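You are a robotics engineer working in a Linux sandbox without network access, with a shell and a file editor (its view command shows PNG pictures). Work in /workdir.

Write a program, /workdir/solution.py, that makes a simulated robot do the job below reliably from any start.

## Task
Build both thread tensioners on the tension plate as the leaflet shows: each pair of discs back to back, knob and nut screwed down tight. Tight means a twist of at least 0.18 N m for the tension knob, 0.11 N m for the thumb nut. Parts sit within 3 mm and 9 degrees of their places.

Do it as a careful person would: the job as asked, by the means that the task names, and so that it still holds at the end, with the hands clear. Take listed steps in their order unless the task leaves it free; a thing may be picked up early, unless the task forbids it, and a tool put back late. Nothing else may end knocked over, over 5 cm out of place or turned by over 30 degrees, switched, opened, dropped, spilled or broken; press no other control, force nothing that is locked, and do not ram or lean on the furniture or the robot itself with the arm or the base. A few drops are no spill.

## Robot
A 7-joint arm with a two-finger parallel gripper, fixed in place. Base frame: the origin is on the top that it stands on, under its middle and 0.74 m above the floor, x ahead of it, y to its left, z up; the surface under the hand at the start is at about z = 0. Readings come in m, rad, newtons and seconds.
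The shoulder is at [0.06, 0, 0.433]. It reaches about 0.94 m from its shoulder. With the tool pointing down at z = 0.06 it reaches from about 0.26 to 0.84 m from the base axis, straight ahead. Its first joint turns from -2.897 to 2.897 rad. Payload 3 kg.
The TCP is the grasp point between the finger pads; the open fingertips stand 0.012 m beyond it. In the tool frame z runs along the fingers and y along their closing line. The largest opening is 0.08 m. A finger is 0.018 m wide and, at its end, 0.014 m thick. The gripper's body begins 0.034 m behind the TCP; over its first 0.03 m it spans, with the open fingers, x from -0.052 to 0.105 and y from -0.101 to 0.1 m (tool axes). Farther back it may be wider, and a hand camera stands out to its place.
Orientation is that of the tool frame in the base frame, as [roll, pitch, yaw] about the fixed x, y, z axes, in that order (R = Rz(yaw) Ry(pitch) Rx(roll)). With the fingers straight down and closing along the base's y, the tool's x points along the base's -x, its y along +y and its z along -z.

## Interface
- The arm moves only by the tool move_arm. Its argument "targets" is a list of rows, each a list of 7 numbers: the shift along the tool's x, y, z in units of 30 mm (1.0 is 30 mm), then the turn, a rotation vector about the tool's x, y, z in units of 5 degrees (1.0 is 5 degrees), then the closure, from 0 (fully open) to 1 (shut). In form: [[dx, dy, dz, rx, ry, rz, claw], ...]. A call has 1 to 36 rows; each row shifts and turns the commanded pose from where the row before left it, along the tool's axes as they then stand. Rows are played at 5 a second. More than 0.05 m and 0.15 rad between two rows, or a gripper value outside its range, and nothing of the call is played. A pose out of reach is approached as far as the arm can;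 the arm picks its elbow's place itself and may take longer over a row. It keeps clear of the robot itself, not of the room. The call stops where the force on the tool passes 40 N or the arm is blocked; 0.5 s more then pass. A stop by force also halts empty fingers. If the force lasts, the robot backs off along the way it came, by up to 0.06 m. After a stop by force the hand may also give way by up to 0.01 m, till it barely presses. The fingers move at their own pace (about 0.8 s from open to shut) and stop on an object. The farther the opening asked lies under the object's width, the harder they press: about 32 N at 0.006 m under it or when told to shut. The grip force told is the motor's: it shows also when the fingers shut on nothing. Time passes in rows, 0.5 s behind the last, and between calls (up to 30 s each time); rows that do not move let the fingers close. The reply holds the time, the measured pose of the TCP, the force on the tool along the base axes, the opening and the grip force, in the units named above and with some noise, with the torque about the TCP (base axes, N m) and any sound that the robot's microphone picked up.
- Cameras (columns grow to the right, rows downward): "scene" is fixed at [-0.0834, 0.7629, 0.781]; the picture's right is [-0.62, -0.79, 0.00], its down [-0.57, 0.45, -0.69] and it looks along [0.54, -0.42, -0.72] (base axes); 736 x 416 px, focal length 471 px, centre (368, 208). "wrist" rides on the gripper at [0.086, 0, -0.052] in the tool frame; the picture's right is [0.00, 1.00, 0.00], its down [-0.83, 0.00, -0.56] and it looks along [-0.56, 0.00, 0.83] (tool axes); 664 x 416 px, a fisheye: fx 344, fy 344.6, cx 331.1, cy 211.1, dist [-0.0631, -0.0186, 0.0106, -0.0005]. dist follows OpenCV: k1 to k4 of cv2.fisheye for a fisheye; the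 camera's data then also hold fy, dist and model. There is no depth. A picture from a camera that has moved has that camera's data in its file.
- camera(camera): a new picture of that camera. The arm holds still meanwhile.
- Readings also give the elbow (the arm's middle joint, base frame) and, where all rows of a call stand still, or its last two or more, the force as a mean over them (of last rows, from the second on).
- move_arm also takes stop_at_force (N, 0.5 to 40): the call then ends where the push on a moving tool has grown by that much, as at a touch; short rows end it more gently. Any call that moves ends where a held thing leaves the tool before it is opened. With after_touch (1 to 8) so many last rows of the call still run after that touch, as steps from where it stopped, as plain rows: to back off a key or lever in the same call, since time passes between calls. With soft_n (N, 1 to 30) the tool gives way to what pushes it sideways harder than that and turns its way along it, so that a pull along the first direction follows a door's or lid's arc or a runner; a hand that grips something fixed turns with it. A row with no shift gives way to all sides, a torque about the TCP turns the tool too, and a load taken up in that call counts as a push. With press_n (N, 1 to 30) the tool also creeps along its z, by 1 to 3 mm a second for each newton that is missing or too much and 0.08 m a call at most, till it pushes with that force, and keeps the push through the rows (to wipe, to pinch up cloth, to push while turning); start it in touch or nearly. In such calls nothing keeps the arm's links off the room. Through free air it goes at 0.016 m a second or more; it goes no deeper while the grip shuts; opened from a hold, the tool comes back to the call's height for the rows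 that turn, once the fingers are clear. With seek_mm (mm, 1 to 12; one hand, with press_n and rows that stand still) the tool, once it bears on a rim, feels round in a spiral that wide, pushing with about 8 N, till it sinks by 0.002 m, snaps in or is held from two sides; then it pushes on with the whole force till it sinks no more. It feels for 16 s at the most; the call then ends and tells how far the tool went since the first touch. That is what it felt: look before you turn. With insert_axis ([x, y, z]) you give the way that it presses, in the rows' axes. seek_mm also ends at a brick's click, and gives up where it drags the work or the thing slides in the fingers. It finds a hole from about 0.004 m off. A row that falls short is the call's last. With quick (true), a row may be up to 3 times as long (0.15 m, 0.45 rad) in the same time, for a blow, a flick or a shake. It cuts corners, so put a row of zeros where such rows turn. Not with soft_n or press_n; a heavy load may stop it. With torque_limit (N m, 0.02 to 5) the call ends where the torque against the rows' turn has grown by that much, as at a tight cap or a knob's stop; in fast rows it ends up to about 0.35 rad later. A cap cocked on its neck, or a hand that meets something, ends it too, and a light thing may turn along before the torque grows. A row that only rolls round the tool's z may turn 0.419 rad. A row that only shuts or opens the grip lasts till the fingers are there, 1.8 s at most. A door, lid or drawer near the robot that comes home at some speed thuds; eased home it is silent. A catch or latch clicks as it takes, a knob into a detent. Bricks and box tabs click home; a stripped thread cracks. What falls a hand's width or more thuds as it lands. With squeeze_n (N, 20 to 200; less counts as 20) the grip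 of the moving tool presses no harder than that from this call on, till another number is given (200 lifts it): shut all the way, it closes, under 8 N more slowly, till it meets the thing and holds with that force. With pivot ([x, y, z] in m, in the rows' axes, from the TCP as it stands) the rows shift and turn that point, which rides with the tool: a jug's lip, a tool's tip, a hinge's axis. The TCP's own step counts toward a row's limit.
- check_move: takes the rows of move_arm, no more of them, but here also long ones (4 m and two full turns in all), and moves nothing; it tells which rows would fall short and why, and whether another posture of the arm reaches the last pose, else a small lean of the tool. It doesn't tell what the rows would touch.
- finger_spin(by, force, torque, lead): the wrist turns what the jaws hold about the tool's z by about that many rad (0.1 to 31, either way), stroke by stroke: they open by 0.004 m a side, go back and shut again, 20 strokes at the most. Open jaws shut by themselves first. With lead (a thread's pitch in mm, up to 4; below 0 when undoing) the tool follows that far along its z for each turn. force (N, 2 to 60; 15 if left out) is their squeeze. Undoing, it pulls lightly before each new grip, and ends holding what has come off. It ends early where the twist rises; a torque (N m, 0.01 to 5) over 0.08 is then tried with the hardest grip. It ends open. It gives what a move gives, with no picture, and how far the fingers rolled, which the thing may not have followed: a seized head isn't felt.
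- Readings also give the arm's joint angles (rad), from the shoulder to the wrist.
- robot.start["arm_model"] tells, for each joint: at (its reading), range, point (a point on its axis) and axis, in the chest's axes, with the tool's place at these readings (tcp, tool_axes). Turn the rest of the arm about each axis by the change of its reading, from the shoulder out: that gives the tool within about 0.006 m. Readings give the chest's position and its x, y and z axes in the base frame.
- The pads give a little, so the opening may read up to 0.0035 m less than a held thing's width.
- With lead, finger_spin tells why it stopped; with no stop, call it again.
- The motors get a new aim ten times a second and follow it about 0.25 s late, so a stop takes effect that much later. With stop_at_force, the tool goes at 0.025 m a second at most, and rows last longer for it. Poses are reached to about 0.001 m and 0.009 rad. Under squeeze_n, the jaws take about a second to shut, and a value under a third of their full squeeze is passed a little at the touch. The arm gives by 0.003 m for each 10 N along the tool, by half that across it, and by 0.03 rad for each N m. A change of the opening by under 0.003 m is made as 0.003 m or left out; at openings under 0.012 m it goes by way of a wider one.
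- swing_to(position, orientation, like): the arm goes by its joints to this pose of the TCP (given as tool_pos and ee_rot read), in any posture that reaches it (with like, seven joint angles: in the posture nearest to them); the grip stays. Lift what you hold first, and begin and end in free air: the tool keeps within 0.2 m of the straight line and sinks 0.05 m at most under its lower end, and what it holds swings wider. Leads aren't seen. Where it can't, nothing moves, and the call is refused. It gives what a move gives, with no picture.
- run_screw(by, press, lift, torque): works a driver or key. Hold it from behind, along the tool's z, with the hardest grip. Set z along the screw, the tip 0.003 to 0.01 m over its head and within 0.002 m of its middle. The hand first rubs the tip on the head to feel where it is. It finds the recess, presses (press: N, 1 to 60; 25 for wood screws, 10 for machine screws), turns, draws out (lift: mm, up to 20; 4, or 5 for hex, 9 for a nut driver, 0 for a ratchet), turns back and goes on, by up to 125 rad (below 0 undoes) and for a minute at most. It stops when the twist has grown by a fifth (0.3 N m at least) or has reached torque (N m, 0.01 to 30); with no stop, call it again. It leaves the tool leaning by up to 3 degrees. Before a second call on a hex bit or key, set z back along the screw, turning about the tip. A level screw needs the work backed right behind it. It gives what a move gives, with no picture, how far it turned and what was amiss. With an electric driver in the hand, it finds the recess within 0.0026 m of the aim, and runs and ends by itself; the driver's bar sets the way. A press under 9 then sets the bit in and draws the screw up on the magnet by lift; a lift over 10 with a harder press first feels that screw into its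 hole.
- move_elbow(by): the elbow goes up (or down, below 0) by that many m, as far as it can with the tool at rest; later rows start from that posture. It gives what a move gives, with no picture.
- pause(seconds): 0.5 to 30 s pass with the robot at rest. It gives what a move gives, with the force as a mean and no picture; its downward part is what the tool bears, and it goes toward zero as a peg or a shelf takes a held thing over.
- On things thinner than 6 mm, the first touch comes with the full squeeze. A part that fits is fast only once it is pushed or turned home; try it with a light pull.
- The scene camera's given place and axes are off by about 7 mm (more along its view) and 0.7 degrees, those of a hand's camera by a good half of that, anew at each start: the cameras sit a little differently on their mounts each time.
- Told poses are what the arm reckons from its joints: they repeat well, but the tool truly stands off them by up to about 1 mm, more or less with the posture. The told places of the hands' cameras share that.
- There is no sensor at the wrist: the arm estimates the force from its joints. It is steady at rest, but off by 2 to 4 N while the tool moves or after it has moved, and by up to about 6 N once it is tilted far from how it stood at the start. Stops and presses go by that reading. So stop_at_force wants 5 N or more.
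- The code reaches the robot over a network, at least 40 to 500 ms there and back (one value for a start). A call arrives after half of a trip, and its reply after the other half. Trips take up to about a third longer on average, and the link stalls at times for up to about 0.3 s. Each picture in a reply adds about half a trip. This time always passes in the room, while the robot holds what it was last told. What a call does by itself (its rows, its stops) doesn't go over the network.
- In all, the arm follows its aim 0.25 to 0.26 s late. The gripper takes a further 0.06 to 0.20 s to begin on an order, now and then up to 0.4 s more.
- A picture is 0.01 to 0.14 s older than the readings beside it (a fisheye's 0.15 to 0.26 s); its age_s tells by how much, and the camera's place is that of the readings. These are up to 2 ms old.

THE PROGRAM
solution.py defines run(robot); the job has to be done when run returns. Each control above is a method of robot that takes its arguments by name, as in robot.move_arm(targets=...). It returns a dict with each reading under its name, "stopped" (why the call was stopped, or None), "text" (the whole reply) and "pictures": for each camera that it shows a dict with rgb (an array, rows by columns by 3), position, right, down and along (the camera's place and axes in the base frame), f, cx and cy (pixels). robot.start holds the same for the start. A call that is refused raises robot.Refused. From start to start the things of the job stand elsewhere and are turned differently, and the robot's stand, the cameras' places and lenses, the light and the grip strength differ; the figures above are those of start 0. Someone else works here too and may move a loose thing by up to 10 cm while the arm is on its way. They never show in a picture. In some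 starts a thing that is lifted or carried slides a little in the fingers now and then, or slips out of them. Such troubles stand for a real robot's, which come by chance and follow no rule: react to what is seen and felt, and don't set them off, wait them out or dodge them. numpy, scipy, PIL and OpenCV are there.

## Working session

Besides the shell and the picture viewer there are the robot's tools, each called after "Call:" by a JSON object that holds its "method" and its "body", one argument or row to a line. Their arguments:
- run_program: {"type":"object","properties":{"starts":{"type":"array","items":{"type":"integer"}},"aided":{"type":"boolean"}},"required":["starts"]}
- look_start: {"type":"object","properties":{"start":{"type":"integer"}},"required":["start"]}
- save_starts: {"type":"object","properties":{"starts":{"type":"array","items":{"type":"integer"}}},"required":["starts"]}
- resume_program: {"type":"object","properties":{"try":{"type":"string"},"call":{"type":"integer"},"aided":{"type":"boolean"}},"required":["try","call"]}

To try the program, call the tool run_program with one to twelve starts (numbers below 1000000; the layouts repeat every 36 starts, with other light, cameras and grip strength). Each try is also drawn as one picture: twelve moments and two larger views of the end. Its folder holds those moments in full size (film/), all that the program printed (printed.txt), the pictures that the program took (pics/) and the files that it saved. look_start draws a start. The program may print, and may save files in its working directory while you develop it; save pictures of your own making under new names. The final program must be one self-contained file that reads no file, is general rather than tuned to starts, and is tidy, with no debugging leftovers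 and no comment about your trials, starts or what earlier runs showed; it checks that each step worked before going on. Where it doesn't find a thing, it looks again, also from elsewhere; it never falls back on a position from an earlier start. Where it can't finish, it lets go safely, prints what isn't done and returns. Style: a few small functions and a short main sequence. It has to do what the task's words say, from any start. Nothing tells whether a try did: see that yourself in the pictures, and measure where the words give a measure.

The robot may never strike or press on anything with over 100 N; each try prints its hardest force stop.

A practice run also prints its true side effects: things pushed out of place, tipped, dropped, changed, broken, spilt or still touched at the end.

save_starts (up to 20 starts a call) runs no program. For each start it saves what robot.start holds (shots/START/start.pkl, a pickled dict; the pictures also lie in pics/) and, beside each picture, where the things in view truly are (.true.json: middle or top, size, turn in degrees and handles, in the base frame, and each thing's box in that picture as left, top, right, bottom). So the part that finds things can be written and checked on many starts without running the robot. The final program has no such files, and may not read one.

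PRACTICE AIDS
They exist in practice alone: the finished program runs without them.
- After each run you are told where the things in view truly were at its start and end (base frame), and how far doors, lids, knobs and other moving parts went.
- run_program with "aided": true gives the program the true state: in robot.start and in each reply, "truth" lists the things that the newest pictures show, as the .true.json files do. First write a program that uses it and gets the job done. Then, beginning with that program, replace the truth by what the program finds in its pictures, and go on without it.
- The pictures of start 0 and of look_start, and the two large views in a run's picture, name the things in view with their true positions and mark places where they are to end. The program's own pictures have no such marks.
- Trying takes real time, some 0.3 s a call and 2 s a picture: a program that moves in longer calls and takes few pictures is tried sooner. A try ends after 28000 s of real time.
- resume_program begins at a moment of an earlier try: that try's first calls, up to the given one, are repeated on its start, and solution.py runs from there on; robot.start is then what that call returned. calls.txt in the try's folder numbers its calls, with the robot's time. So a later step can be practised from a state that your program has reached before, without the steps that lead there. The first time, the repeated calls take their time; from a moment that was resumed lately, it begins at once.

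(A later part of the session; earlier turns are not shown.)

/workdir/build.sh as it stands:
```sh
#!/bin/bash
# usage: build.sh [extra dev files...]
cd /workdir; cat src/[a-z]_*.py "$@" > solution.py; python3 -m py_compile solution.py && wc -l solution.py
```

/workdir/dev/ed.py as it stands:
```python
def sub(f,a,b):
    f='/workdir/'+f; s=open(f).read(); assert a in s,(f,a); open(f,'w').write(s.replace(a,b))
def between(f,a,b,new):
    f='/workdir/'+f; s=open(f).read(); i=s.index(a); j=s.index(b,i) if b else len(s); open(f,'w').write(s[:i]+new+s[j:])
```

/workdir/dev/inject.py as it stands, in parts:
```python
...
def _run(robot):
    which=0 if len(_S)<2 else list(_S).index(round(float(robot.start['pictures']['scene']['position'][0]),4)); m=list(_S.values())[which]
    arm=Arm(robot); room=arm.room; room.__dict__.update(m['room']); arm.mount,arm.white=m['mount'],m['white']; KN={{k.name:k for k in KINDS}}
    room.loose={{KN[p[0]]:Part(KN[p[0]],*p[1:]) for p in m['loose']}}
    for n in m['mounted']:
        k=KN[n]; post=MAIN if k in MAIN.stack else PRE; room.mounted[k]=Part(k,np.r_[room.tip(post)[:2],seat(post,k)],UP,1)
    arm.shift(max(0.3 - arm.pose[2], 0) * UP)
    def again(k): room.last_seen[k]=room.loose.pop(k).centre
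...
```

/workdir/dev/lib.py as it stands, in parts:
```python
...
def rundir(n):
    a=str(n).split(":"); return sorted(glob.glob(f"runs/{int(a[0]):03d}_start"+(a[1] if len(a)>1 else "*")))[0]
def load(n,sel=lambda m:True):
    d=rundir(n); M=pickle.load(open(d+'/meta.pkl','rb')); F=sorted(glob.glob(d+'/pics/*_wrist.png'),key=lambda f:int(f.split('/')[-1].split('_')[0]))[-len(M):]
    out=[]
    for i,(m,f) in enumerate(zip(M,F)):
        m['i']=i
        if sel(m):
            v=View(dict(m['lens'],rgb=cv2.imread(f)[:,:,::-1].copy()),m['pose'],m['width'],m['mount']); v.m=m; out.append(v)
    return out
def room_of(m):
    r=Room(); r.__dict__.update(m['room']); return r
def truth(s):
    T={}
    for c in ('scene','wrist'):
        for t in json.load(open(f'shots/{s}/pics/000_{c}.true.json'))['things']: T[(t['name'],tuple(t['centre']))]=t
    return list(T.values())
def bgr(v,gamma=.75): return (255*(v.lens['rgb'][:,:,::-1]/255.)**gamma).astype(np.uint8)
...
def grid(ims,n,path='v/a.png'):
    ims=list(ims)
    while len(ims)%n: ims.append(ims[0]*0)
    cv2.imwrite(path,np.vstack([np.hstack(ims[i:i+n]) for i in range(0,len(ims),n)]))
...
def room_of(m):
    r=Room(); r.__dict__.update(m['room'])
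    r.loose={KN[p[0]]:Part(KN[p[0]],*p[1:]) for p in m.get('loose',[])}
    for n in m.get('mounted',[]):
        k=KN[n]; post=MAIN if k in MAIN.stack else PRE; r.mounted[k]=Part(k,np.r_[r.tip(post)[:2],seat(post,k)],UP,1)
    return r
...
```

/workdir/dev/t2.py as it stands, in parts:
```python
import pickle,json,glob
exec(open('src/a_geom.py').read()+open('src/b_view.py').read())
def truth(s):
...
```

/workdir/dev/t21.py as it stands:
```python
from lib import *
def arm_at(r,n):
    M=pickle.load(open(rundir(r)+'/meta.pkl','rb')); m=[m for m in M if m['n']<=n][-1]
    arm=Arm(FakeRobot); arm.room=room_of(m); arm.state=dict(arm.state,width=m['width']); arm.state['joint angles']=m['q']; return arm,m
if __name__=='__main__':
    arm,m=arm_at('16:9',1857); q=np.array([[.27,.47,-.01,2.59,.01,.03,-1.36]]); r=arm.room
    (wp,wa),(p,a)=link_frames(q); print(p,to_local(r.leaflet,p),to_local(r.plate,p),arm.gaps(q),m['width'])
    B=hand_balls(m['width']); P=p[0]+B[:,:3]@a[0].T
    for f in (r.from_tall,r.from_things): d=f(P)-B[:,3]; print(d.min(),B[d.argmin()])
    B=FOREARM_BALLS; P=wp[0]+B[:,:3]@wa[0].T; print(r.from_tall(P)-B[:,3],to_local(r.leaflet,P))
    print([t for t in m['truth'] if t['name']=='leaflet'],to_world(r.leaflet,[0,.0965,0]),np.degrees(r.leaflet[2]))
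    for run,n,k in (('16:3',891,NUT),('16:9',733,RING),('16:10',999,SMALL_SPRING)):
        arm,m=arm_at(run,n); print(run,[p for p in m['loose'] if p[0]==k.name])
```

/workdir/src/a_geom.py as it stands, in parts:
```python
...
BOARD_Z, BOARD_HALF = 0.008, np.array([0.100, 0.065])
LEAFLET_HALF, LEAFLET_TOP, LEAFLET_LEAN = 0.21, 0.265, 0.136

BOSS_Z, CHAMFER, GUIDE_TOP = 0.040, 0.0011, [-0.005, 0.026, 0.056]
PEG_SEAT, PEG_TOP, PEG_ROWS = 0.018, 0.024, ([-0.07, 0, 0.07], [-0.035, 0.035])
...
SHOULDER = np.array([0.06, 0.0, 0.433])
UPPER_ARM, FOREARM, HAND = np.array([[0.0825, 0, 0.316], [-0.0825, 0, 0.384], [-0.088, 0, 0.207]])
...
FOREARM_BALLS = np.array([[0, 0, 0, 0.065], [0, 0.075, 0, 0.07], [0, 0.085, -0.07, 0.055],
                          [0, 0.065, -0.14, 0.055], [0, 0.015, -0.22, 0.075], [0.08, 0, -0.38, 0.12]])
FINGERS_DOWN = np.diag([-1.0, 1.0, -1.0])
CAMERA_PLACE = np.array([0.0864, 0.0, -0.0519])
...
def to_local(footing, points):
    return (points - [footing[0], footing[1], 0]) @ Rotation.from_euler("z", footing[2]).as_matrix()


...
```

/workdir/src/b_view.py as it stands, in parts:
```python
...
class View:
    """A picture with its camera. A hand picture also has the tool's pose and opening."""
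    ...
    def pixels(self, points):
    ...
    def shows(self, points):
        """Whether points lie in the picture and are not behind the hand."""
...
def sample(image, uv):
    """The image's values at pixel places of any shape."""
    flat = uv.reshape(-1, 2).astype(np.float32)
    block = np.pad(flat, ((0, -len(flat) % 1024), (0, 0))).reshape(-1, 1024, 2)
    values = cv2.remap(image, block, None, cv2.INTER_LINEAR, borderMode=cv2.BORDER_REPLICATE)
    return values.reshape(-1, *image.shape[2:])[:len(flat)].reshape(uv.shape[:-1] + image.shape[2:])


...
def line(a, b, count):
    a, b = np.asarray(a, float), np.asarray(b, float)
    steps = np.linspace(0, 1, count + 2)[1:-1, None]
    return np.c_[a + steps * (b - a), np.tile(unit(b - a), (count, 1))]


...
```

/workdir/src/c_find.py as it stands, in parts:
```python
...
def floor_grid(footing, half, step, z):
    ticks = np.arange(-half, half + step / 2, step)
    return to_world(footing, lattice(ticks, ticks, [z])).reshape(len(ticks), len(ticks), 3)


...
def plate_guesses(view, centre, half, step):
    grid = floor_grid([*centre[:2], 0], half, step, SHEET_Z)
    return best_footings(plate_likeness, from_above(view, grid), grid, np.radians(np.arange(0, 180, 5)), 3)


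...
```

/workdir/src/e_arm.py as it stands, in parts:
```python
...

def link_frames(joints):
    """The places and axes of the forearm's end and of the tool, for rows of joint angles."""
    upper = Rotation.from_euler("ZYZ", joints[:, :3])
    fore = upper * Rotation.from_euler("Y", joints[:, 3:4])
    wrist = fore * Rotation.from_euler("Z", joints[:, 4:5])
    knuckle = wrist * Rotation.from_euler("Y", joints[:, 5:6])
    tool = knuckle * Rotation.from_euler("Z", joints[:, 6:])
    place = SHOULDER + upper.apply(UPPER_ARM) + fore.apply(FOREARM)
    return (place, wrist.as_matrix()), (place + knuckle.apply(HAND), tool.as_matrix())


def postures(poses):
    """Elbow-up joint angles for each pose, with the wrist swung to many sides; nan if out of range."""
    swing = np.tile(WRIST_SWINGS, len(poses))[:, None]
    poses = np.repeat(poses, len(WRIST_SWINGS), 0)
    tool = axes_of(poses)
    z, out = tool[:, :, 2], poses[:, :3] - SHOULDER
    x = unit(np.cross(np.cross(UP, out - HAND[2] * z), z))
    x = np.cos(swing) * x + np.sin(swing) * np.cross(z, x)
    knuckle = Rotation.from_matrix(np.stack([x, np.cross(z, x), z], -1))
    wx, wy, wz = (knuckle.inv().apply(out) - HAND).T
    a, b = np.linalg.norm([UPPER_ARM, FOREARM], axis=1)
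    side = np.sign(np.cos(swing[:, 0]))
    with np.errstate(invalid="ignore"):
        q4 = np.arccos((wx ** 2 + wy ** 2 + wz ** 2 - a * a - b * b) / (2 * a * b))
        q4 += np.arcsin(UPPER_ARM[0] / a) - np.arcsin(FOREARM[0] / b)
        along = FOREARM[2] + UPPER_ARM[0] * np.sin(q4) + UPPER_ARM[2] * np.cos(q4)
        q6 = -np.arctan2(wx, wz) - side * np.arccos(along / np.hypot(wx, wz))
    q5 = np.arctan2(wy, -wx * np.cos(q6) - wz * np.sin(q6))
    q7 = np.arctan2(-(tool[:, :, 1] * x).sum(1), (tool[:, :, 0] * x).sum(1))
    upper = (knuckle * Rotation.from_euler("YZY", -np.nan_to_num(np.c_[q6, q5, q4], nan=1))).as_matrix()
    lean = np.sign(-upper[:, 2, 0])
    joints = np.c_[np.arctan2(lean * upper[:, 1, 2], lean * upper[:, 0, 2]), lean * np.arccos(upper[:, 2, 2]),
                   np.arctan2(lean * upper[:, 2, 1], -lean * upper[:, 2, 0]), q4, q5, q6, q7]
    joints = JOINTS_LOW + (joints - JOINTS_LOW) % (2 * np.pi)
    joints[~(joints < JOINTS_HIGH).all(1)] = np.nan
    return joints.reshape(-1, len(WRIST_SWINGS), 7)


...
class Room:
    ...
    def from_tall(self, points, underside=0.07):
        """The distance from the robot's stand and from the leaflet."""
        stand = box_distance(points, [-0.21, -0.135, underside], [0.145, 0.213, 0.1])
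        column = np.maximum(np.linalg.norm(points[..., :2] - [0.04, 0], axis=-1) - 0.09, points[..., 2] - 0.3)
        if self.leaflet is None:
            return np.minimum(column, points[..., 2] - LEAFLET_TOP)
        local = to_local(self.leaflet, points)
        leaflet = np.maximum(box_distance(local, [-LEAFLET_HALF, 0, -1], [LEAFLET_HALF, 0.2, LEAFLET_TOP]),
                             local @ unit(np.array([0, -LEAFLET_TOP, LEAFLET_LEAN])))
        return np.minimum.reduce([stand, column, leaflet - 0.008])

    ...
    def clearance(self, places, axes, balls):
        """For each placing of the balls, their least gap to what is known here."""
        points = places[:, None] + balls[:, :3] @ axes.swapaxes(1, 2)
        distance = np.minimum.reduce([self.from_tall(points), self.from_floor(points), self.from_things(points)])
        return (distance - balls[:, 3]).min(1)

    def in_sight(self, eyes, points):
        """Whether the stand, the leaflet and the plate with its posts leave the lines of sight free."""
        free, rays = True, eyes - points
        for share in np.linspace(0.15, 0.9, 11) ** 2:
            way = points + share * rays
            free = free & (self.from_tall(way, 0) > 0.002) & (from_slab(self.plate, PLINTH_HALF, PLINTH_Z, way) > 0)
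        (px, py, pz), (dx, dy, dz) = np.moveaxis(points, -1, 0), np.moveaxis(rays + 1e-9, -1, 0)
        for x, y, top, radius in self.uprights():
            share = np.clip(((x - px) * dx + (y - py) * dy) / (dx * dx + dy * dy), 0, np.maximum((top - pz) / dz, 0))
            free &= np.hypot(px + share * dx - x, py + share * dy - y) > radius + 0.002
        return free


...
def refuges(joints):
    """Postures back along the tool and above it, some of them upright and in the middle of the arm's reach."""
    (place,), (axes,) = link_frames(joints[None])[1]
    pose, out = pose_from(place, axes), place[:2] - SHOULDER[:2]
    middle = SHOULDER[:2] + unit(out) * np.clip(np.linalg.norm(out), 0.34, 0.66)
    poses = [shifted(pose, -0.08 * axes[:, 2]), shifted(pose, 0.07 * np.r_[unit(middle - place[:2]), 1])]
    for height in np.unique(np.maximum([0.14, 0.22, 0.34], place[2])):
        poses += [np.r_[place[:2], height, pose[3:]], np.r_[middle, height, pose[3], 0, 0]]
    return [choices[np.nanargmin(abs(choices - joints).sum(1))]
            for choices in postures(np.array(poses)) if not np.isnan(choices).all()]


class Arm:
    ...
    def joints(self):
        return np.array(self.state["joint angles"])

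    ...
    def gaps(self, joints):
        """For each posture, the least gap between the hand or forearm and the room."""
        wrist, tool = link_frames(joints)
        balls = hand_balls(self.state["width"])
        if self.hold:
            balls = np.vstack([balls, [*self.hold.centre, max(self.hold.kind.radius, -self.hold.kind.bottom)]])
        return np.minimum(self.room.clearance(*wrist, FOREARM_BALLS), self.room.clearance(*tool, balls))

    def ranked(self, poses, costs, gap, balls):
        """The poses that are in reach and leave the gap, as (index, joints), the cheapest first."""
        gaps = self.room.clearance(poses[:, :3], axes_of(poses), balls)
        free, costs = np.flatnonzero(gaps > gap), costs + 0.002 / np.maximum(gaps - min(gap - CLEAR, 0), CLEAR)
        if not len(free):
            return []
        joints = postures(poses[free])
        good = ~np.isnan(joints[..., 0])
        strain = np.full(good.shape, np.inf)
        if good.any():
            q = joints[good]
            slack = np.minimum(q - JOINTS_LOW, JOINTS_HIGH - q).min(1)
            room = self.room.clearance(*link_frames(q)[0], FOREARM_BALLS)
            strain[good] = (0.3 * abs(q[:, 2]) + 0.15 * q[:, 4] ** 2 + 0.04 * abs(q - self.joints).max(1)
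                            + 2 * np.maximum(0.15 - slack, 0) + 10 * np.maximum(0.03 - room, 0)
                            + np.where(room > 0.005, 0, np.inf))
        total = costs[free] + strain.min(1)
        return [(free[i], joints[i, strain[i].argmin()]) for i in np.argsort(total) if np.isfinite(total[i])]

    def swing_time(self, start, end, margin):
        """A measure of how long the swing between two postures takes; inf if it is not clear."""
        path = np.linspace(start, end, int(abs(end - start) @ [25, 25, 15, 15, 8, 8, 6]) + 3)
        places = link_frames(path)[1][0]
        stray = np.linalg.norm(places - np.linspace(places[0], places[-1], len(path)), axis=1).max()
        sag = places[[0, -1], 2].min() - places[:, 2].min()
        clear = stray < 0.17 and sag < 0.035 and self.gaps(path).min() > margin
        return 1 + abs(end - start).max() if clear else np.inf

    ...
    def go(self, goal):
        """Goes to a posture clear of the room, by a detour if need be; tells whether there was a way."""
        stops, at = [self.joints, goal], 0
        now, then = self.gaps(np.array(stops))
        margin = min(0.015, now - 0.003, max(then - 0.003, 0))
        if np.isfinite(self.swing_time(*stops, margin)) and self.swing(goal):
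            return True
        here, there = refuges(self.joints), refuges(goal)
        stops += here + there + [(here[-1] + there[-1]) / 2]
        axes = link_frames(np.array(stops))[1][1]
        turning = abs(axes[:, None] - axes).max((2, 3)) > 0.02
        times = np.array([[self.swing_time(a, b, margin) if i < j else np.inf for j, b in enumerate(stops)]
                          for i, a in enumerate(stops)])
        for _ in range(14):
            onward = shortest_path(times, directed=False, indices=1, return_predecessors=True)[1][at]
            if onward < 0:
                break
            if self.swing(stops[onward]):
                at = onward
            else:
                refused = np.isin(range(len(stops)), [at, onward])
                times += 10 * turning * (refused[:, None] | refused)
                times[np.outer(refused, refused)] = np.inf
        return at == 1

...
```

```bash
cd /workdir && export OMP_NUM_THREADS=1 && cat > dev/t33.py <<'E'
from t21 import *
np.set_printoptions(precision=2)
for s,n in ((7,130),(14,130)):
    A=np.load(f'runs/022_start{s}/sw.npy'); a=A[-1]; print(a[1:8],a[8:15],a[15:]); arm,m=arm_at(f'21:{s}',n)
    for q in (a[8:15],a[15:]):
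        (wp,wa),(p,ax)=link_frames(q[None]); B=FOREARM_BALLS; P=wp[0]+B[:,:3]@wa[0].T; print(' tcp',p,'gaps',arm.gaps(q[None]),arm.room.from_tall(P)-B[:,3],'elbow',P[-1],'leaf',to_local(arm.room.leaflet,P[[0,-1]]).tolist().__repr__()[:0])
for s in (6,12):
    A=np.load(f'runs/022_start{s}/sw.npy'); ok=A[:,0]>0; d=abs(A[:,15:]-A[:,8:15]).max(1)
    print(s,'off',np.percentile(d[ok],[50,75,90,95,100]),'q4 max reached',A[ok,18].max())
    for a in A[~ok]: print('  ',a[1:8],a[8:15],link_frames(a[None,8:15])[1][0])
    print('off cases')
    for a in A[ok&(d>.3)][:14]: print('  ',a[8:15],a[15:])
E
python3 dev/t33.py
```

```text
[ 0.81 -0.68  0.03  2.96  0.02  0.85  0.93] [ 1.62 -0.95 -0.93  3.02 -0.87  1.02 -2.46] [ 0.76 -0.69  0.08  2.96  0.06  0.87  0.64]
 tcp [[0.23 0.21 0.3 ]] gaps [0.09] [0.14 0.13 0.18 0.22 0.24 0.21] elbow [ 0.2  -0.24  0.63] leaf 
 tcp [[0.26 0.22 0.34]] gaps [0.13] [0.18 0.17 0.23 0.28 0.31 0.31] elbow [-0.04 -0.08  0.73] leaf 
[ 0.46  0.08  0.    3.   -0.01  0.06  1.45] [ 1.63 -0.45 -1.11  3.02 -0.92  0.51 -0.65] [ 1.6  -0.43 -1.08  3.02 -0.89  0.5  -0.6 ]
 tcp [[0.26 0.21 0.22]] gaps [0.05] [0.08 0.05 0.13 0.19 0.24 0.3 ] elbow [ 0.2  -0.14  0.72] leaf 
 tcp [[0.26 0.2  0.22]] gaps [0.05] [0.08 0.05 0.13 0.19 0.24 0.3 ] elbow [ 0.19 -0.13  0.72] leaf 
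6 off [0.03 0.06 0.11 0.14 1.36] q4 max reached 3.037
   [ 0.73 -0.61 -0.63  2.88 -0.64  1.46 -0.19] [ 0.84 -0.88 -1.26  3.04 -0.81  0.92 -1.7 ] [[0.3  0.03 0.24]]
   [-1.96 -0.99  1.23  2.83  0.74  1.17  1.78] [ 0.13 -0.95  0.93  3.04  0.87  1.01 -2.38] [[0.24 0.2  0.29]]
   [-0.81 -0.24  0.97  2.69  0.5   0.9  -2.84] [-0.75 -1.07  0.46  3.04  0.44  1.16 -2.47] [[ 0.29 -0.08  0.36]]
   [ 0.31 -0.36 -0.38  2.75 -0.2   0.74 -1.17] [ 0.09 -0.89  0.81  3.04  0.92  0.68 -0.45] [[0.32 0.19 0.33]]
   [ 0.19 -0.72 -0.27  2.98 -0.23  0.87 -3.54] [ 1.1  -0.49 -1.21  2.99 -1.34  0.3  -2.44] [[0.38 0.09 0.25]]
   [ 1.83 -0.56 -0.92  2.91 -1.04  1.31 -0.38] [-0.4  -1.48  1.27  2.8   1.26  1.58  1.94] [[0.28 0.24 0.31]]
   [ 0.36 -0.07  0.03  2.95  0.    0.26 -1.71] [-0.82 -0.94  0.12  3.03 -0.21  1.15  2.  ] [[ 0.2  -0.19  0.36]]
   [ 0.47  0.16 -0.04  2.77  0.02  0.21 -2.29] [-0.35 -1.21  0.81  3.05  0.79  1.27 -2.25] [[0.29 0.08 0.33]]
   [-1.56 -0.9   0.65  3.    0.94  0.93 -1.39] [ 0.02 -1.59  1.21  3.    0.97  1.81 -0.97] [[0.16 0.16 0.3 ]]
   [-0.84 -0.7   0.6   2.85  0.46  0.95  1.87] [-0.35 -1.68  1.36  2.98  1.38  1.71 -1.84] [[0.26 0.17 0.28]]
   [-0.13 -0.53  1.22  3.    1.01  0.6   1.87] [-0.22 -0.49  0.75  3.05 -0.05 -0.11 -2.55] [[0.43 0.15 0.33]]
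   [ 1.24  0.67 -0.37  2.28  0.92  0.97  0.07] [ 1.67 -0.58 -1.42  3.04 -0.91  0.79 -2.37] [[0.23 0.13 0.18]]
   [-0.05 -0.55  0.74  2.7   0.46  0.91  1.95] [-0.79 -1.64  1.15  2.95  1.17  1.72 -3.  ] [[0.31 0.07 0.33]]
off cases
   [-0.56 -0.18  0.96  3.04 -0.23  0.4  -0.71] [-0.24 -0.13  0.56  3.03 -0.45  0.42 -0.56]
   [-0.12 -0.96 -0.    3.04 -0.    1.06 -2.37] [ 0.16 -0.99 -0.33  3.03 -0.31  1.1  -2.13]
   [ 2.31  0.59 -1.19  3.04  1.48  0.29 -2.52] [ 0.95  0.25 -0.06  2.86  1.98 -0.3  -3.26]
   [-1.12 -0.26  1.04  3.04  0.08  0.02  0.74] [-1.17 -0.27  1.17  3.03  0.4   0.03  0.52]
   [-0.15 -0.39 -0.01  3.05 -0.21  0.19 -2.81] [ 0.02 -0.39 -0.26  3.03 -0.53  0.23 -2.6 ]
   [-0.82 -0.64  0.25  3.05  0.22  0.73 -0.18] [-1.06 -0.7   0.56  3.03  0.5   0.79 -0.37]
   [ 0.97 -0.31 -0.27  3.04  0.03  0.68 -2.82] [ 0.55 -0.3   0.24  3.03  0.29  0.71 -3.  ]
   [ 0.37 -0.22  0.    3.05  0.    0.31  0.73] [-0.12 -0.25  0.64  3.03  0.45  0.35  0.44]
   [-0.38 -0.47 -0.    3.05 -0.    0.56 -1.77] [-0.01 -0.5  -0.49  3.03 -0.41  0.61 -1.49]
12 off [0.03 0.06 0.1  0.17 0.57] q4 max reached 3.046
   [ 0.86 -0.25 -0.01  2.86 -0.01  0.53 -3.29] [ 1.82 -0.71 -1.53  3.02  1.41 -0.49 -2.32] [[0.31 0.07 0.18]]
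   [-0.34 -0.34 -0.03  2.87 -0.02  0.61  0.47] [-0.33 -1.07  0.87  3.01  0.82  1.15  0.46] [[0.31 0.1  0.32]]
   [ 1.08  0.31 -0.02  2.38 -0.36  1.06 -0.27] [-0.65  0.06  0.85  3.02 -0.51  0.1  -1.57] [[0.33 0.1  0.16]]
   [ 0.18 -0.73 -0.03  2.93 -0.02  0.94 -2.25] [ 0.36 -0.54 -0.98  3.01 -1.34  0.56  1.56] [[ 0.35 -0.12  0.25]]
   [-0.9  -0.75  0.85  3.03  1.04  1.04  0.72] [-0.44 -1.08  0.7   3.02  0.97  1.27  1.21] [[0.32 0.09 0.34]]
   [-0.45 -0.75  1.06  2.8   0.01  0.94 -1.35] [-0.17 -0.7   1.45  3.04  0.95  0.5   0.97] [[0.28 0.18 0.22]]
   [-1.32 -0.72  0.44  3.04  0.4   0.81 -0.37] [-0.43 -0.99  0.48  3.01  0.45  1.1   0.17] [[ 0.32 -0.    0.35]]
   [-0.34  0.13 -0.01  2.89  0.01  0.12  0.93] [ 0.08 -0.97  0.92  3.02  0.86  1.05 -1.62] [[0.25 0.19 0.3 ]]
   [ 0.95 -0.27  0.01  2.71  0.01  0.69 -2.44] [-0.45 -1.24  0.76  3.01  0.89  1.59  0.54] [[0.26 0.11 0.34]]
   [-0.16 -0.99  0.5   3.03  0.46  1.09  0.22] [-0.11 -0.83  0.97  3.05  0.91  0.88 -2.92] [[0.28 0.15 0.27]]
off cases
   [-0.86 -0.4  -0.    3.05 -0.    0.49 -2.44] [-0.43 -0.44 -0.57  3.03 -0.47  0.54 -2.13]
   [ 0.65  0.39  0.    2.94  0.   -0.19  1.46] [ 0.57  0.4   0.15  2.93  0.32 -0.19  1.21]
   [-0.98 -0.67 -0.    3.05 -0.    0.77 -0.09] [-1.32 -0.72  0.44  3.04  0.4   0.81 -0.37]
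   [ 1.61 -0.26 -1.29  3.05 -0.1  -0.   -0.88] [ 1.65 -0.27 -1.44  3.03 -0.46  0.   -0.63]
   [-0.56 -0.27 -0.    3.04 -0.    0.37  0.11] [-0.9  -0.29  0.44  3.03  0.33  0.39 -0.11]
```

```bash
cd /workdir && export OMP_NUM_THREADS=1 && python3 - <<'E'
import pickle,numpy as np,cv2,glob
for s in range(36):
    p=pickle.load(open(f'/workdir/shots/{s}/start.pkl','rb'))['pictures']['scene']['position']; print(s,np.round(p,2).tolist(),end='; ')
print(glob.glob('runs/022_start7/film/*'))
E
tail -3 runs/022_start7/log.txt | cut -c1-200
```

```text
0 [-0.08, 0.76, 0.78]; 1 [-0.68, 0.05, 0.79]; 2 [0.51, 0.83, 0.88]; 3 [0.3, 0.25, 1.08]; 4 [0.9, 0.51, 0.86]; 5 [0.5, 0.77, 0.91]; 6 [0.22, 0.64, 0.55]; 7 [0.9, 0.73, 0.82]; 8 [0.68, -0.49, 0.86]; 9 [-0.3, 0.29, 0.76]; 10 [0.53, 0.66, 0.86]; 11 [0.67, 0.68, 0.9]; 12 [-0.26, 0.05, 0.73]; 13 [0.58, 0.84, 0.85]; 14 [0.91, 0.77, 0.78]; 15 [0.51, 0.77, 0.94]; 16 [0.88, 0.74, 0.88]; 17 [0.35, 0.82, 0.95]; 18 [0.4, -0.64, 0.55]; 19 [0.23, -0.65, 0.71]; 20 [0.55, 0.65, 0.94]; 21 [-0.29, 0.64, 0.64]; 22 [0.69, 0.6, 0.9]; 23 [0.25, 0.55, 0.71]; 24 [0.32, 0.88, 0.74]; 25 [-0.16, 0.3, 0.72]; 26 [0.54, 0.0, 1.01]; 27 [0.58, 0.66, 0.91]; 28 [-0.2, 0.55, 0.61]; 29 [0.07, 0.76, 0.7]; 30 [-0.2, -0.12, 0.8]; 31 [-0.05, 0.58, 0.86]; 32 [0.31, 0.29, 0.99]; 33 [-0.11, 0.86, 0.82]; 34 [-0.13, 0.45, 0.84]; 35 [0.17, 0.31, 1.03]; ['runs/022_start7/film/05_24s.png', 'runs/022_start7/film/06_29s.png', 'runs/022_start7/film/03_12s.png', 'runs/022_start7/film/07_29s.png', 'runs/022_start7/film/02_7s.png', 'runs/022_start7/film/10_50s.png', 'runs/022_start7/film/00_0s.png', 'runs/022_start7/film/09_50s.png', 'runs/022_start7/film/01_7s.png', 'runs/022_start7/film/08_38s.png', 'runs/022_start7/film/04_24s.png', 'runs/022_start7/film/11_54s.png']
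  14     52 posture off 14 [-0.85  0.26  1.   -0.07  0.92 -0.15  3.1 ] [ 1.62 -0.95 -0.93  3.02 -0.87  1.02 -2.46]
  14     54   stopped swing_to the arm was blocked (forearm on something outside); the commanded pose is now the measured one
```

View /workdir/runs/022_start7/film.png

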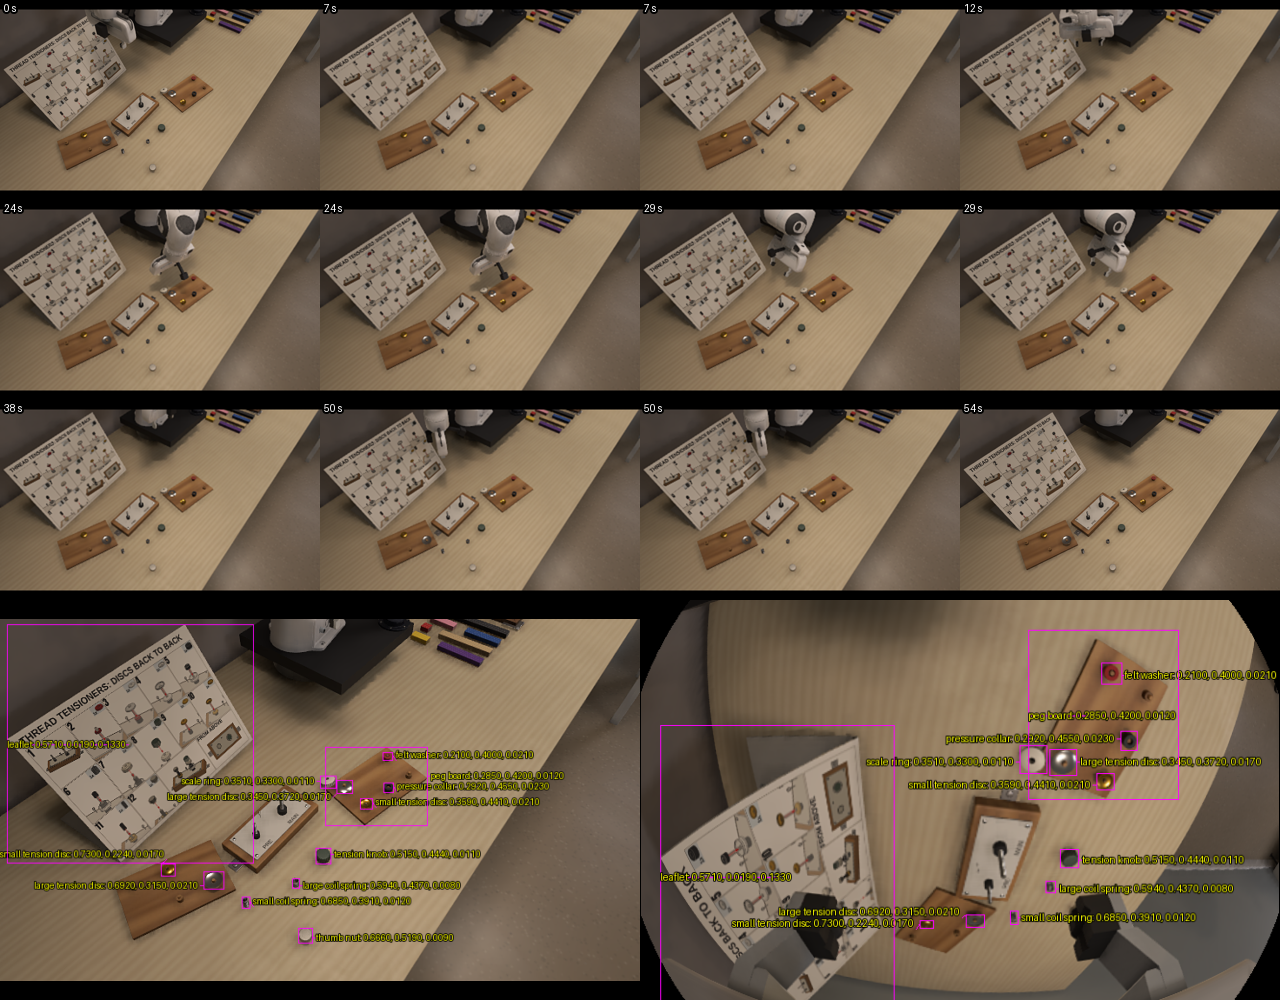

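```bash
cd /workdir && export OMP_NUM_THREADS=1 && cat > dev/t34.py <<'E'
from lib import *
ims=[]
for s in range(36):
    st=pickle.load(open(f'shots/{s}/start.pkl','rb')); v=View(st['pictures']['scene']); T=truth(s)
    pl=plate_guesses(v,[.35,0],.6,.006)[0][1]; lf=[t for t in T if t['name']=='leaflet']
    pl[2]=round(pl[2]/np.radians(45))*np.radians(45)
    if lf and to_local(pl,np.array(lf[0]['centre']))[1]<0 or not lf and np.cos(pl[2]-3.5)<0: pl[2]+=np.pi
    b=to_local(pl,SHOULDER); print(s,b[:2].round(2),round(np.degrees(pl[2])),to_local(pl,np.array(lf[0]['centre']))[:2].round(2) if lf else '',end='; ')
    g=floor_grid(pl,.9,.009,0); im=sample(bgr(v,.55),v.pixels(g))*v.shows(g)[...,None]; im=np.ascontiguousarray(im.transpose(1,0,2)[::-1]).astype(np.uint8)
    cv2.circle(im,(int(100+b[0]/.009),int(100-b[1]/.009)),4,(0,0,255),-1); cv2.line(im,(0,int(100-.5/.009)),(12,int(100-.5/.009)),(0,255,0)); cv2.putText(im,str(s),(2,195),0,.45,(0,255,255),1); ims.append(im)
grid(ims,6)
E
python3 dev/t34.py
```

```text
0 [0.37 0.32] 180 [-0.02  0.27]; 1 [ 0.29 -0.27] 180 [-0.08  0.3 ]; 2 [ 0.49 -0.2 ] 225 [0.13 0.27]; 3 [ 0.36 -0.25] 225 ; 4 [0.39 0.16] 180 [-0.09  0.18]; 5 [ 0.38 -0.23] 225 [0.1  0.29]; 6 [ 0.29 -0.2 ] 225 [-0.04  0.2 ]; 7 [0.47 0.31] 180 [-0.04  0.29]; 8 [ 0.4  -0.33] 135 [0.04 0.27]; 9 [ 0.39 -0.19] 225 ; 10 [ 0.38 -0.23] 225 [-0.03  0.28]; 11 [ 0.47 -0.25] 225 [0.03 0.25]; 12 [ 0.29 -0.29] 180 [0.08 0.27]; 13 [ 0.48 -0.15] 225 ; 14 [0.36 0.3 ] 180 ; 15 [ 0.38 -0.15] 225 [0.02 0.27]; 16 [0.48 0.31] 180 [0.09 0.27]; 17 [ 0.39 -0.24] 225 ; 18 [ 0.23 -0.22] 270 ; 19 [ 0.4  -0.21] 225 ; 20 [ 0.39 -0.25] 225 [-0.04  0.26]; 21 [0.37 0.32] 180 [-0.04  0.28]; 22 [ 0.39 -0.23] 225 [0.01 0.27]; 23 [0.43 0.11] 135 ; 24 [ 0.33 -0.19] 225 ; 25 [ 0.39 -0.26] 225 [0.04 0.25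]; 26 [ 0.31 -0.3 ] 180 [-0.13  0.2 ]; 27 [ 0.38 -0.26] 225 ; 28 [0.46 0.31] 180 [0.07 0.28]; 29 [0.42 0.16] 180 [0.01 0.27]; 30 [ 0.4  -0.29] 180 ; 31 [0.46 0.32] 180 [-0.06  0.24]; 32 [ 0.38 -0.24] 225 [0.   0.29]; 33 [0.27 0.33] 180 [-0.11  0.27]; 34 [ 0.51 -0.14] 225 [0.08 0.27]; 35 [ 0.33 -0.2 ] 225 ; 
```

View /workdir/v/a.png

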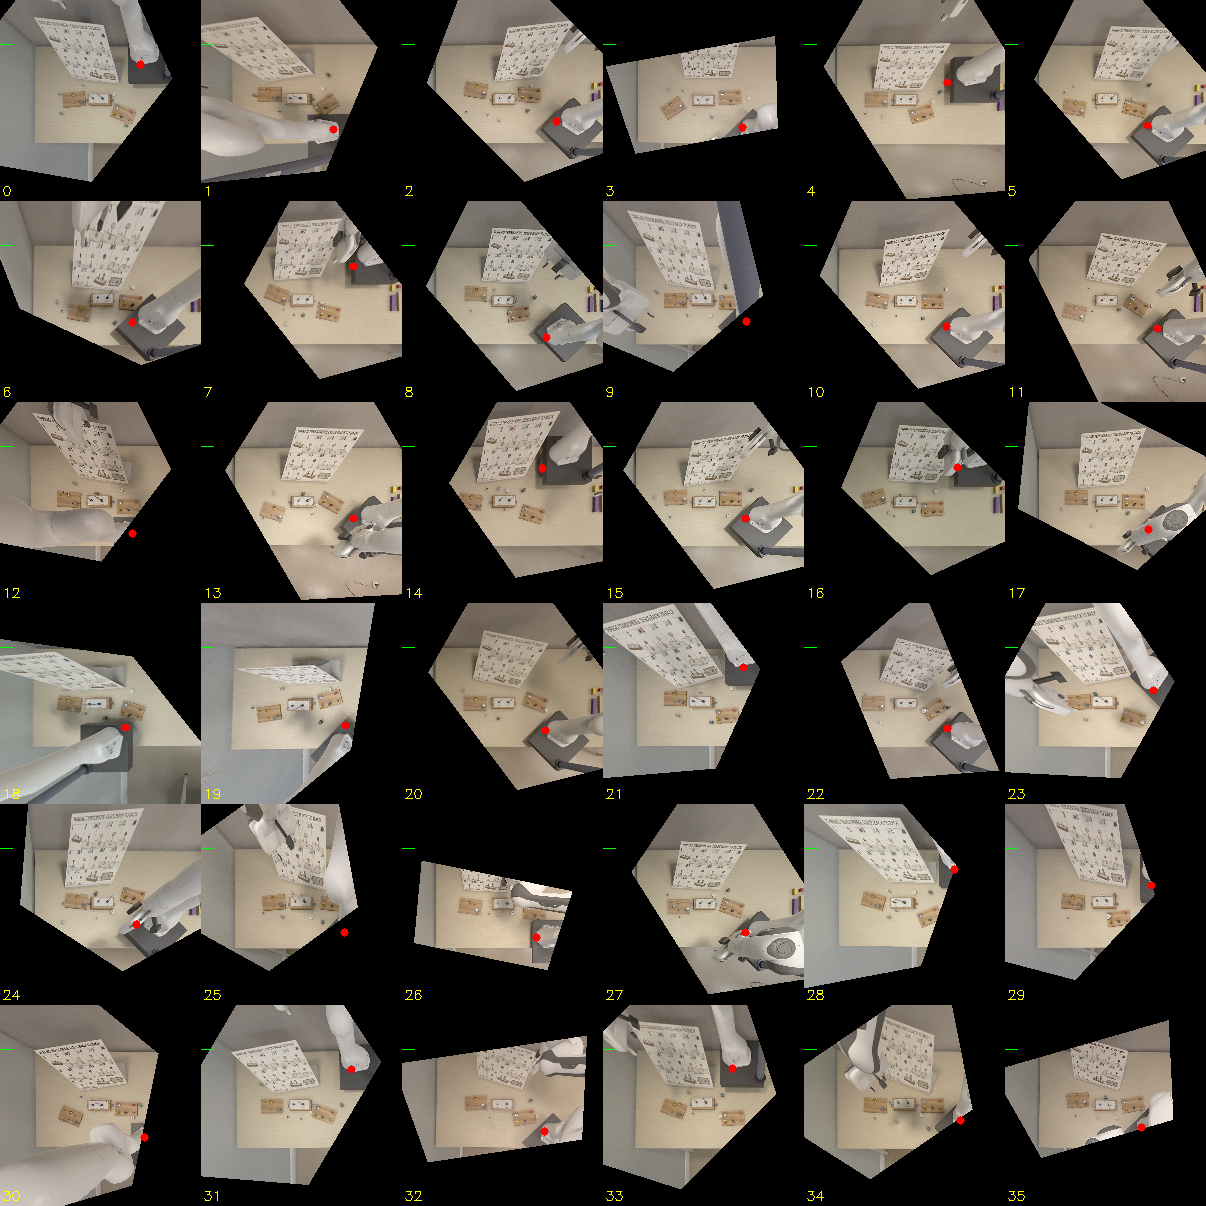

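```bash
cd /workdir && export OMP_NUM_THREADS=1 && cat > /tmp/e1.py <<'E'
import sys; sys.path.insert(0,'/workdir/dev')
from ed import *
sub('src/a_geom.py','''LEAFLET_LEAN = 0.21, 0.265, 0.136
''','''LEAFLET_LEAN = 0.21, 0.265, 0.136
WALL_BEHIND_PLATE = 0.49
''')
sub('src/a_geom.py',''', [0.08, 0, -0.38, 0.12]])
''',''', [0, 0, -0.33, 0.07]])
ELBOW_BALLS = np.array([[0, -0.055, 0, 0.07], [0, 0.055, 0, 0.07]])
''')
between('src/e_arm.py','def link_frames','def postures','''def link_frames(joints):
    """The places and axes of the tool, the forearm's end and the elbow, for rows of joint angles."""
    upper = Rotation.from_euler("ZYZ", joints[:, :3])
    fore = upper * Rotation.from_euler("Y", joints[:, 3:4])
    wrist = fore * Rotation.from_euler("Z", joints[:, 4:5])
    knuckle = wrist * Rotation.from_euler("Y", joints[:, 5:6])
    tool = knuckle * Rotation.from_euler("Z", joints[:, 6:])
    elbow = SHOULDER + upper.apply(UPPER_ARM)
    end = elbow + fore.apply(FOREARM)
    return (end + knuckle.apply(HAND), tool.as_matrix()), (end, wrist.as_matrix()), (elbow, fore.as_matrix())


''')
s=open('/workdir/src/e_arm.py').read()
s=s.replace('link_frames(joints[None])[1]','link_frames(joints[None])[0]').replace('link_frames(path)[1][0]','link_frames(path)[0][0]').replace('link_frames(np.array(stops))[1][1]','link_frames(np.array(stops))[0][1]')
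open('/workdir/src/e_arm.py','w').write(s)
sub('src/e_arm.py','self.room.clearance(*link_frames(q)[0], FOREARM_BALLS)','self.room.forearm_clearance(q)')
sub('src/e_arm.py','''        wrist, tool = link_frames(joints)
''','')
sub('src/e_arm.py','np.minimum(self.room.clearance(*wrist, FOREARM_BALLS), self.room.clearance(*tool, balls))','np.minimum(self.room.forearm_clearance(joints), self.room.clearance(*link_frames(joints)[0], balls))')
sub('src/e_arm.py','''    def in_sight(''','''    def forearm_clearance(self, joints):
        _, wrist, elbow = link_frames(joints)
        return np.minimum(self.clearance(*wrist, FOREARM_BALLS), self.clearance(*elbow, ELBOW_BALLS))

    def in_sight(''')
sub('src/e_arm.py','''"""The distance from the robot's stand and from the leaflet."""''','''"""The distance from the robot's stand, the leaflet and the wall."""''')
sub('src/e_arm.py','''        return np.minimum.reduce([stand, column, leaflet - 0.008])''','''        return np.minimum.reduce([stand, column, leaflet - 0.008, WALL_BEHIND_PLATE - to_local(self.plate, points)[..., 1]])''')
E
python3 /tmp/e1.py; grep -n "link_frames" src/*.py | cut -c1-140; python3 - <<'E'
import sys; sys.path.insert(0,'/workdir/dev')
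from t21 import *
for s in (7,14):
    a=np.load(f'runs/022_start{s}/sw.npy')[-1]; arm,m=arm_at(f'21:{s}',130); print(arm.gaps(np.linspace(a[1:8],a[8:15],9)),arm.gaps(a[None,15:]))
for r in '21:7 21:14 17:0 17:21 13:33'.split():
    M=pickle.load(open(rundir(r)+'/meta.pkl','rb')); room=room_of(M[-1]); 
    if 'q' in M[0]: g=room.forearm_clearance(np.array([m['q'] for m in M])); print(r,g[:3],np.sort(g)[:5])
E
python3 dev/inject.py 21:6 237 'rng=np.random.default_rng(which); JOINTS_HIGH[3]=3.0; out=[]; arm.opening=0
while len(out)<150:
    r,a,z=rng.uniform(.2,.45),rng.uniform(-1,1),rng.uniform(.07,.36)
    Q=postures(np.array([[.06+r*np.cos(a),r*np.sin(a),z,rng.uniform(-np.pi,np.pi),rng.choice([0,0,0,0,.3,.65,-.3]),0]]))[0]; Q=Q[~np.isnan(Q[:,0])]
    if not len(Q): continue
    q=Q[rng.integers(len(Q))] if rng.random()<.3 else Q[np.argmin(abs(Q-arm.joints).sum(1)+2*abs(Q[:,4]))]
    if not np.isfinite(arm.swing_time(arm.joints,q,.015)) or arm.gaps(q[None])[0]<.04: continue
    q0=arm.joints; (p,),(ax,)=link_frames(q[None])[0]
    try: arm.state=robot.swing_to(position=p.tolist(),like=q.tolist(),orientation=Rotation.from_matrix(ax).as_euler("xyz").tolist()); ok=1
    except robot.Refused: ok=0
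    out.append(np.r_[ok,q0,q,arm.joints])
    if arm.state["stopped"]: print(arm.state["stopped"]); break
np.save("sw.npy",out); print(np.mean(out,0)[0],arm.state["width"])'; sed -i 's/^    arm.shift(max(0.3 - arm.pose\[2\], 0) \* UP)$//' solution.py
```

```text
src/e_arm.py:3:def link_frames(joints):
src/e_arm.py:125:        _, wrist, elbow = link_frames(joints)
src/e_arm.py:145:    (place,), (axes,) = link_frames(joints[None])[0]
src/e_arm.py:206:        return np.minimum(self.room.forearm_clearance(joints), self.room.clearance(*link_frames(joints)[0], balls))
src/e_arm.py:230:        places = link_frames(path)[0][0]
src/e_arm.py:238:        (place,), (axes,) = link_frames(joints[None])[0]
src/e_arm.py:259:        axes = link_frames(np.array(stops))[0][1]
[-0.027  -0.0496 -0.0709 -0.0902 -0.1071 -0.1211 -0.132  -0.1395 -0.1434] [-0.0229]
[ 0.0575  0.0511  0.0549  0.0611  0.0439  0.0216 -0.0007 -0.0214 -0.0388] [-0.0337]
21:7 [0.1395 0.0761 0.1976] [0.0761 0.093  0.0987 0.1015 0.1168]
21:14 [0.0948 0.0461 0.1914] [0.0461 0.0582 0.0586 0.0596 0.0873]
17:0 [0.1743 0.0325 0.173 ] [0.0325 0.0612 0.0619 0.0659 0.067 ]
17:21 [0.1754 0.0439 0.1879] [0.0439 0.0468 0.0674 0.0765 0.0865]
13:33 [0.1023 0.1117 0.1592] [0.0203 0.0535 0.0905 0.1005 0.1023]
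1530 solution.py
```

Call:
{"method": "resume_program", "body": {
  "try": "021_start6",
  "call": 237,
  "aided": true
}}

```text
start 6: the simulator could not run this start; take another
```

```bash
cd /workdir && export OMP_NUM_THREADS=1 && python3 dev/inject.py 21:6 160 'rng=np.random.default_rng(which); out=[]
k=LARGE_DISH; again(k); search(arm,[k]); part=room.loose.pop(k); choices,end,goal=plan(arm,part,MAIN); take(arm,choices,end); arm.shift(.1*UP); JOINTS_HIGH[3]=3.0
while len(out)<130:
    r,a,z=rng.uniform(.2,.45),rng.uniform(-1,1),rng.uniform(.07,.36)
    Q=postures(np.array([[.06+r*np.cos(a),r*np.sin(a),z,rng.uniform(-np.pi,np.pi),rng.choice([0,0,0,0,.3,.65,-.3]),0]]))[0]; Q=Q[~np.isnan(Q[:,0])]
    if not len(Q): continue
    q=Q[rng.integers(len(Q))] if rng.random()<.3 else Q[np.argmin(abs(Q-arm.joints).sum(1)+2*abs(Q[:,4]))]
    if not np.isfinite(arm.swing_time(arm.joints,q,.015)) or arm.gaps(q[None])[0]<.04: continue
    q0=arm.joints; (p,),(ax,)=link_frames(q[None])[0]
    try: arm.state=robot.swing_to(position=p.tolist(),like=q.tolist(),orientation=Rotation.from_matrix(ax).as_euler("xyz").tolist()); ok=1
    except robot.Refused: ok=0
    out.append(np.r_[ok,q0,q,arm.joints])
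    if arm.state["stopped"]: print(arm.state["stopped"]); break
    if len(out)%10==0: arm.picture()
np.save("sw.npy",out); print(np.mean(out,0)[0],arm.state["width"])'
```

```text
1532 solution.py
```

Call:
{"method": "run_program", "body": {
  "starts": [6],
  "aided": true
}}

```text
start 6: the program ran to its end; ended at 92 s after 40 calls; force stops 0; side effects: none; picture: runs/024_start6/film.png
truly, at the start (base frame, m): large tension disc middle [0.278, -0.089, 0.017], turned -139.0 degrees; large tension disc middle [0.38, 0.264, 0.021], turned -144.0 degrees; pressure collar middle [0.18, -0.082, 0.023], turned -139.0 degrees; large coil spring middle [0.573, 0.373, 0.008], turned 111.0 degrees; scale ring middle [0.288, -0.214, 0.006], turned 142.0 degrees; small tension disc middle [0.477, 0.249, 0.017], turned -144.0 degrees; small tension disc middle [0.232, -0.036, 0.021], turned -139.0 degrees; small coil spring middle [0.541, 0.33, 0.02], turned 160.0 degrees; tension knob middle [0.177, 0.121, 0.011], turned 128.0 degrees; thumb nut middle [0.657, 0.352, 0.009], turned 38.0 degrees; peg board middle [0.457, 0.277, 0.012], turned -144.0 degrees; leaflet middle [0.569, -0.048, 0.133], turned -140.0 degrees
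truly, at the end (base frame, m): felt washer middle [0.175, -0.18, 0.021], turned -139.0 degrees; large tension disc middle [0.278, -0.089, 0.017], turned -139.0 degrees; large tension disc middle [0.397, -0.218, 0.005], turned 100.0 degrees; pressure collar middle [0.18, -0.082, 0.023], turned -139.0 degrees; large coil spring middle [0.573, 0.373, 0.008], turned 111.0 degrees; scale ring middle [0.288, -0.214, 0.006], turned 142.0 degrees; small tension disc middle [0.478, 0.249, 0.017], turned -144.0 degrees; small tension disc middle [0.232, -0.036, 0.021], turned -139.0 degrees; small coil spring middle [0.556, 0.331, 0.006], turned -54.0 degrees; tension knob middle [0.177, 0.121, 0.011], turned 128.0 degrees; thumb nut middle [0.657, 0.352, 0.009], turned 38.0 degrees; leaflet middle [0.569, -0.048, 0.133], turned -140.0 degrees; peg board middle [0.204, -0.108, 0.012], turned -139.0 degrees
the held thing left the tool; the commanded pose is now the measured one
0.7894736842105263 0.0
cpu 4 wall 120 sim 92.1 calls 36 pics 5
```

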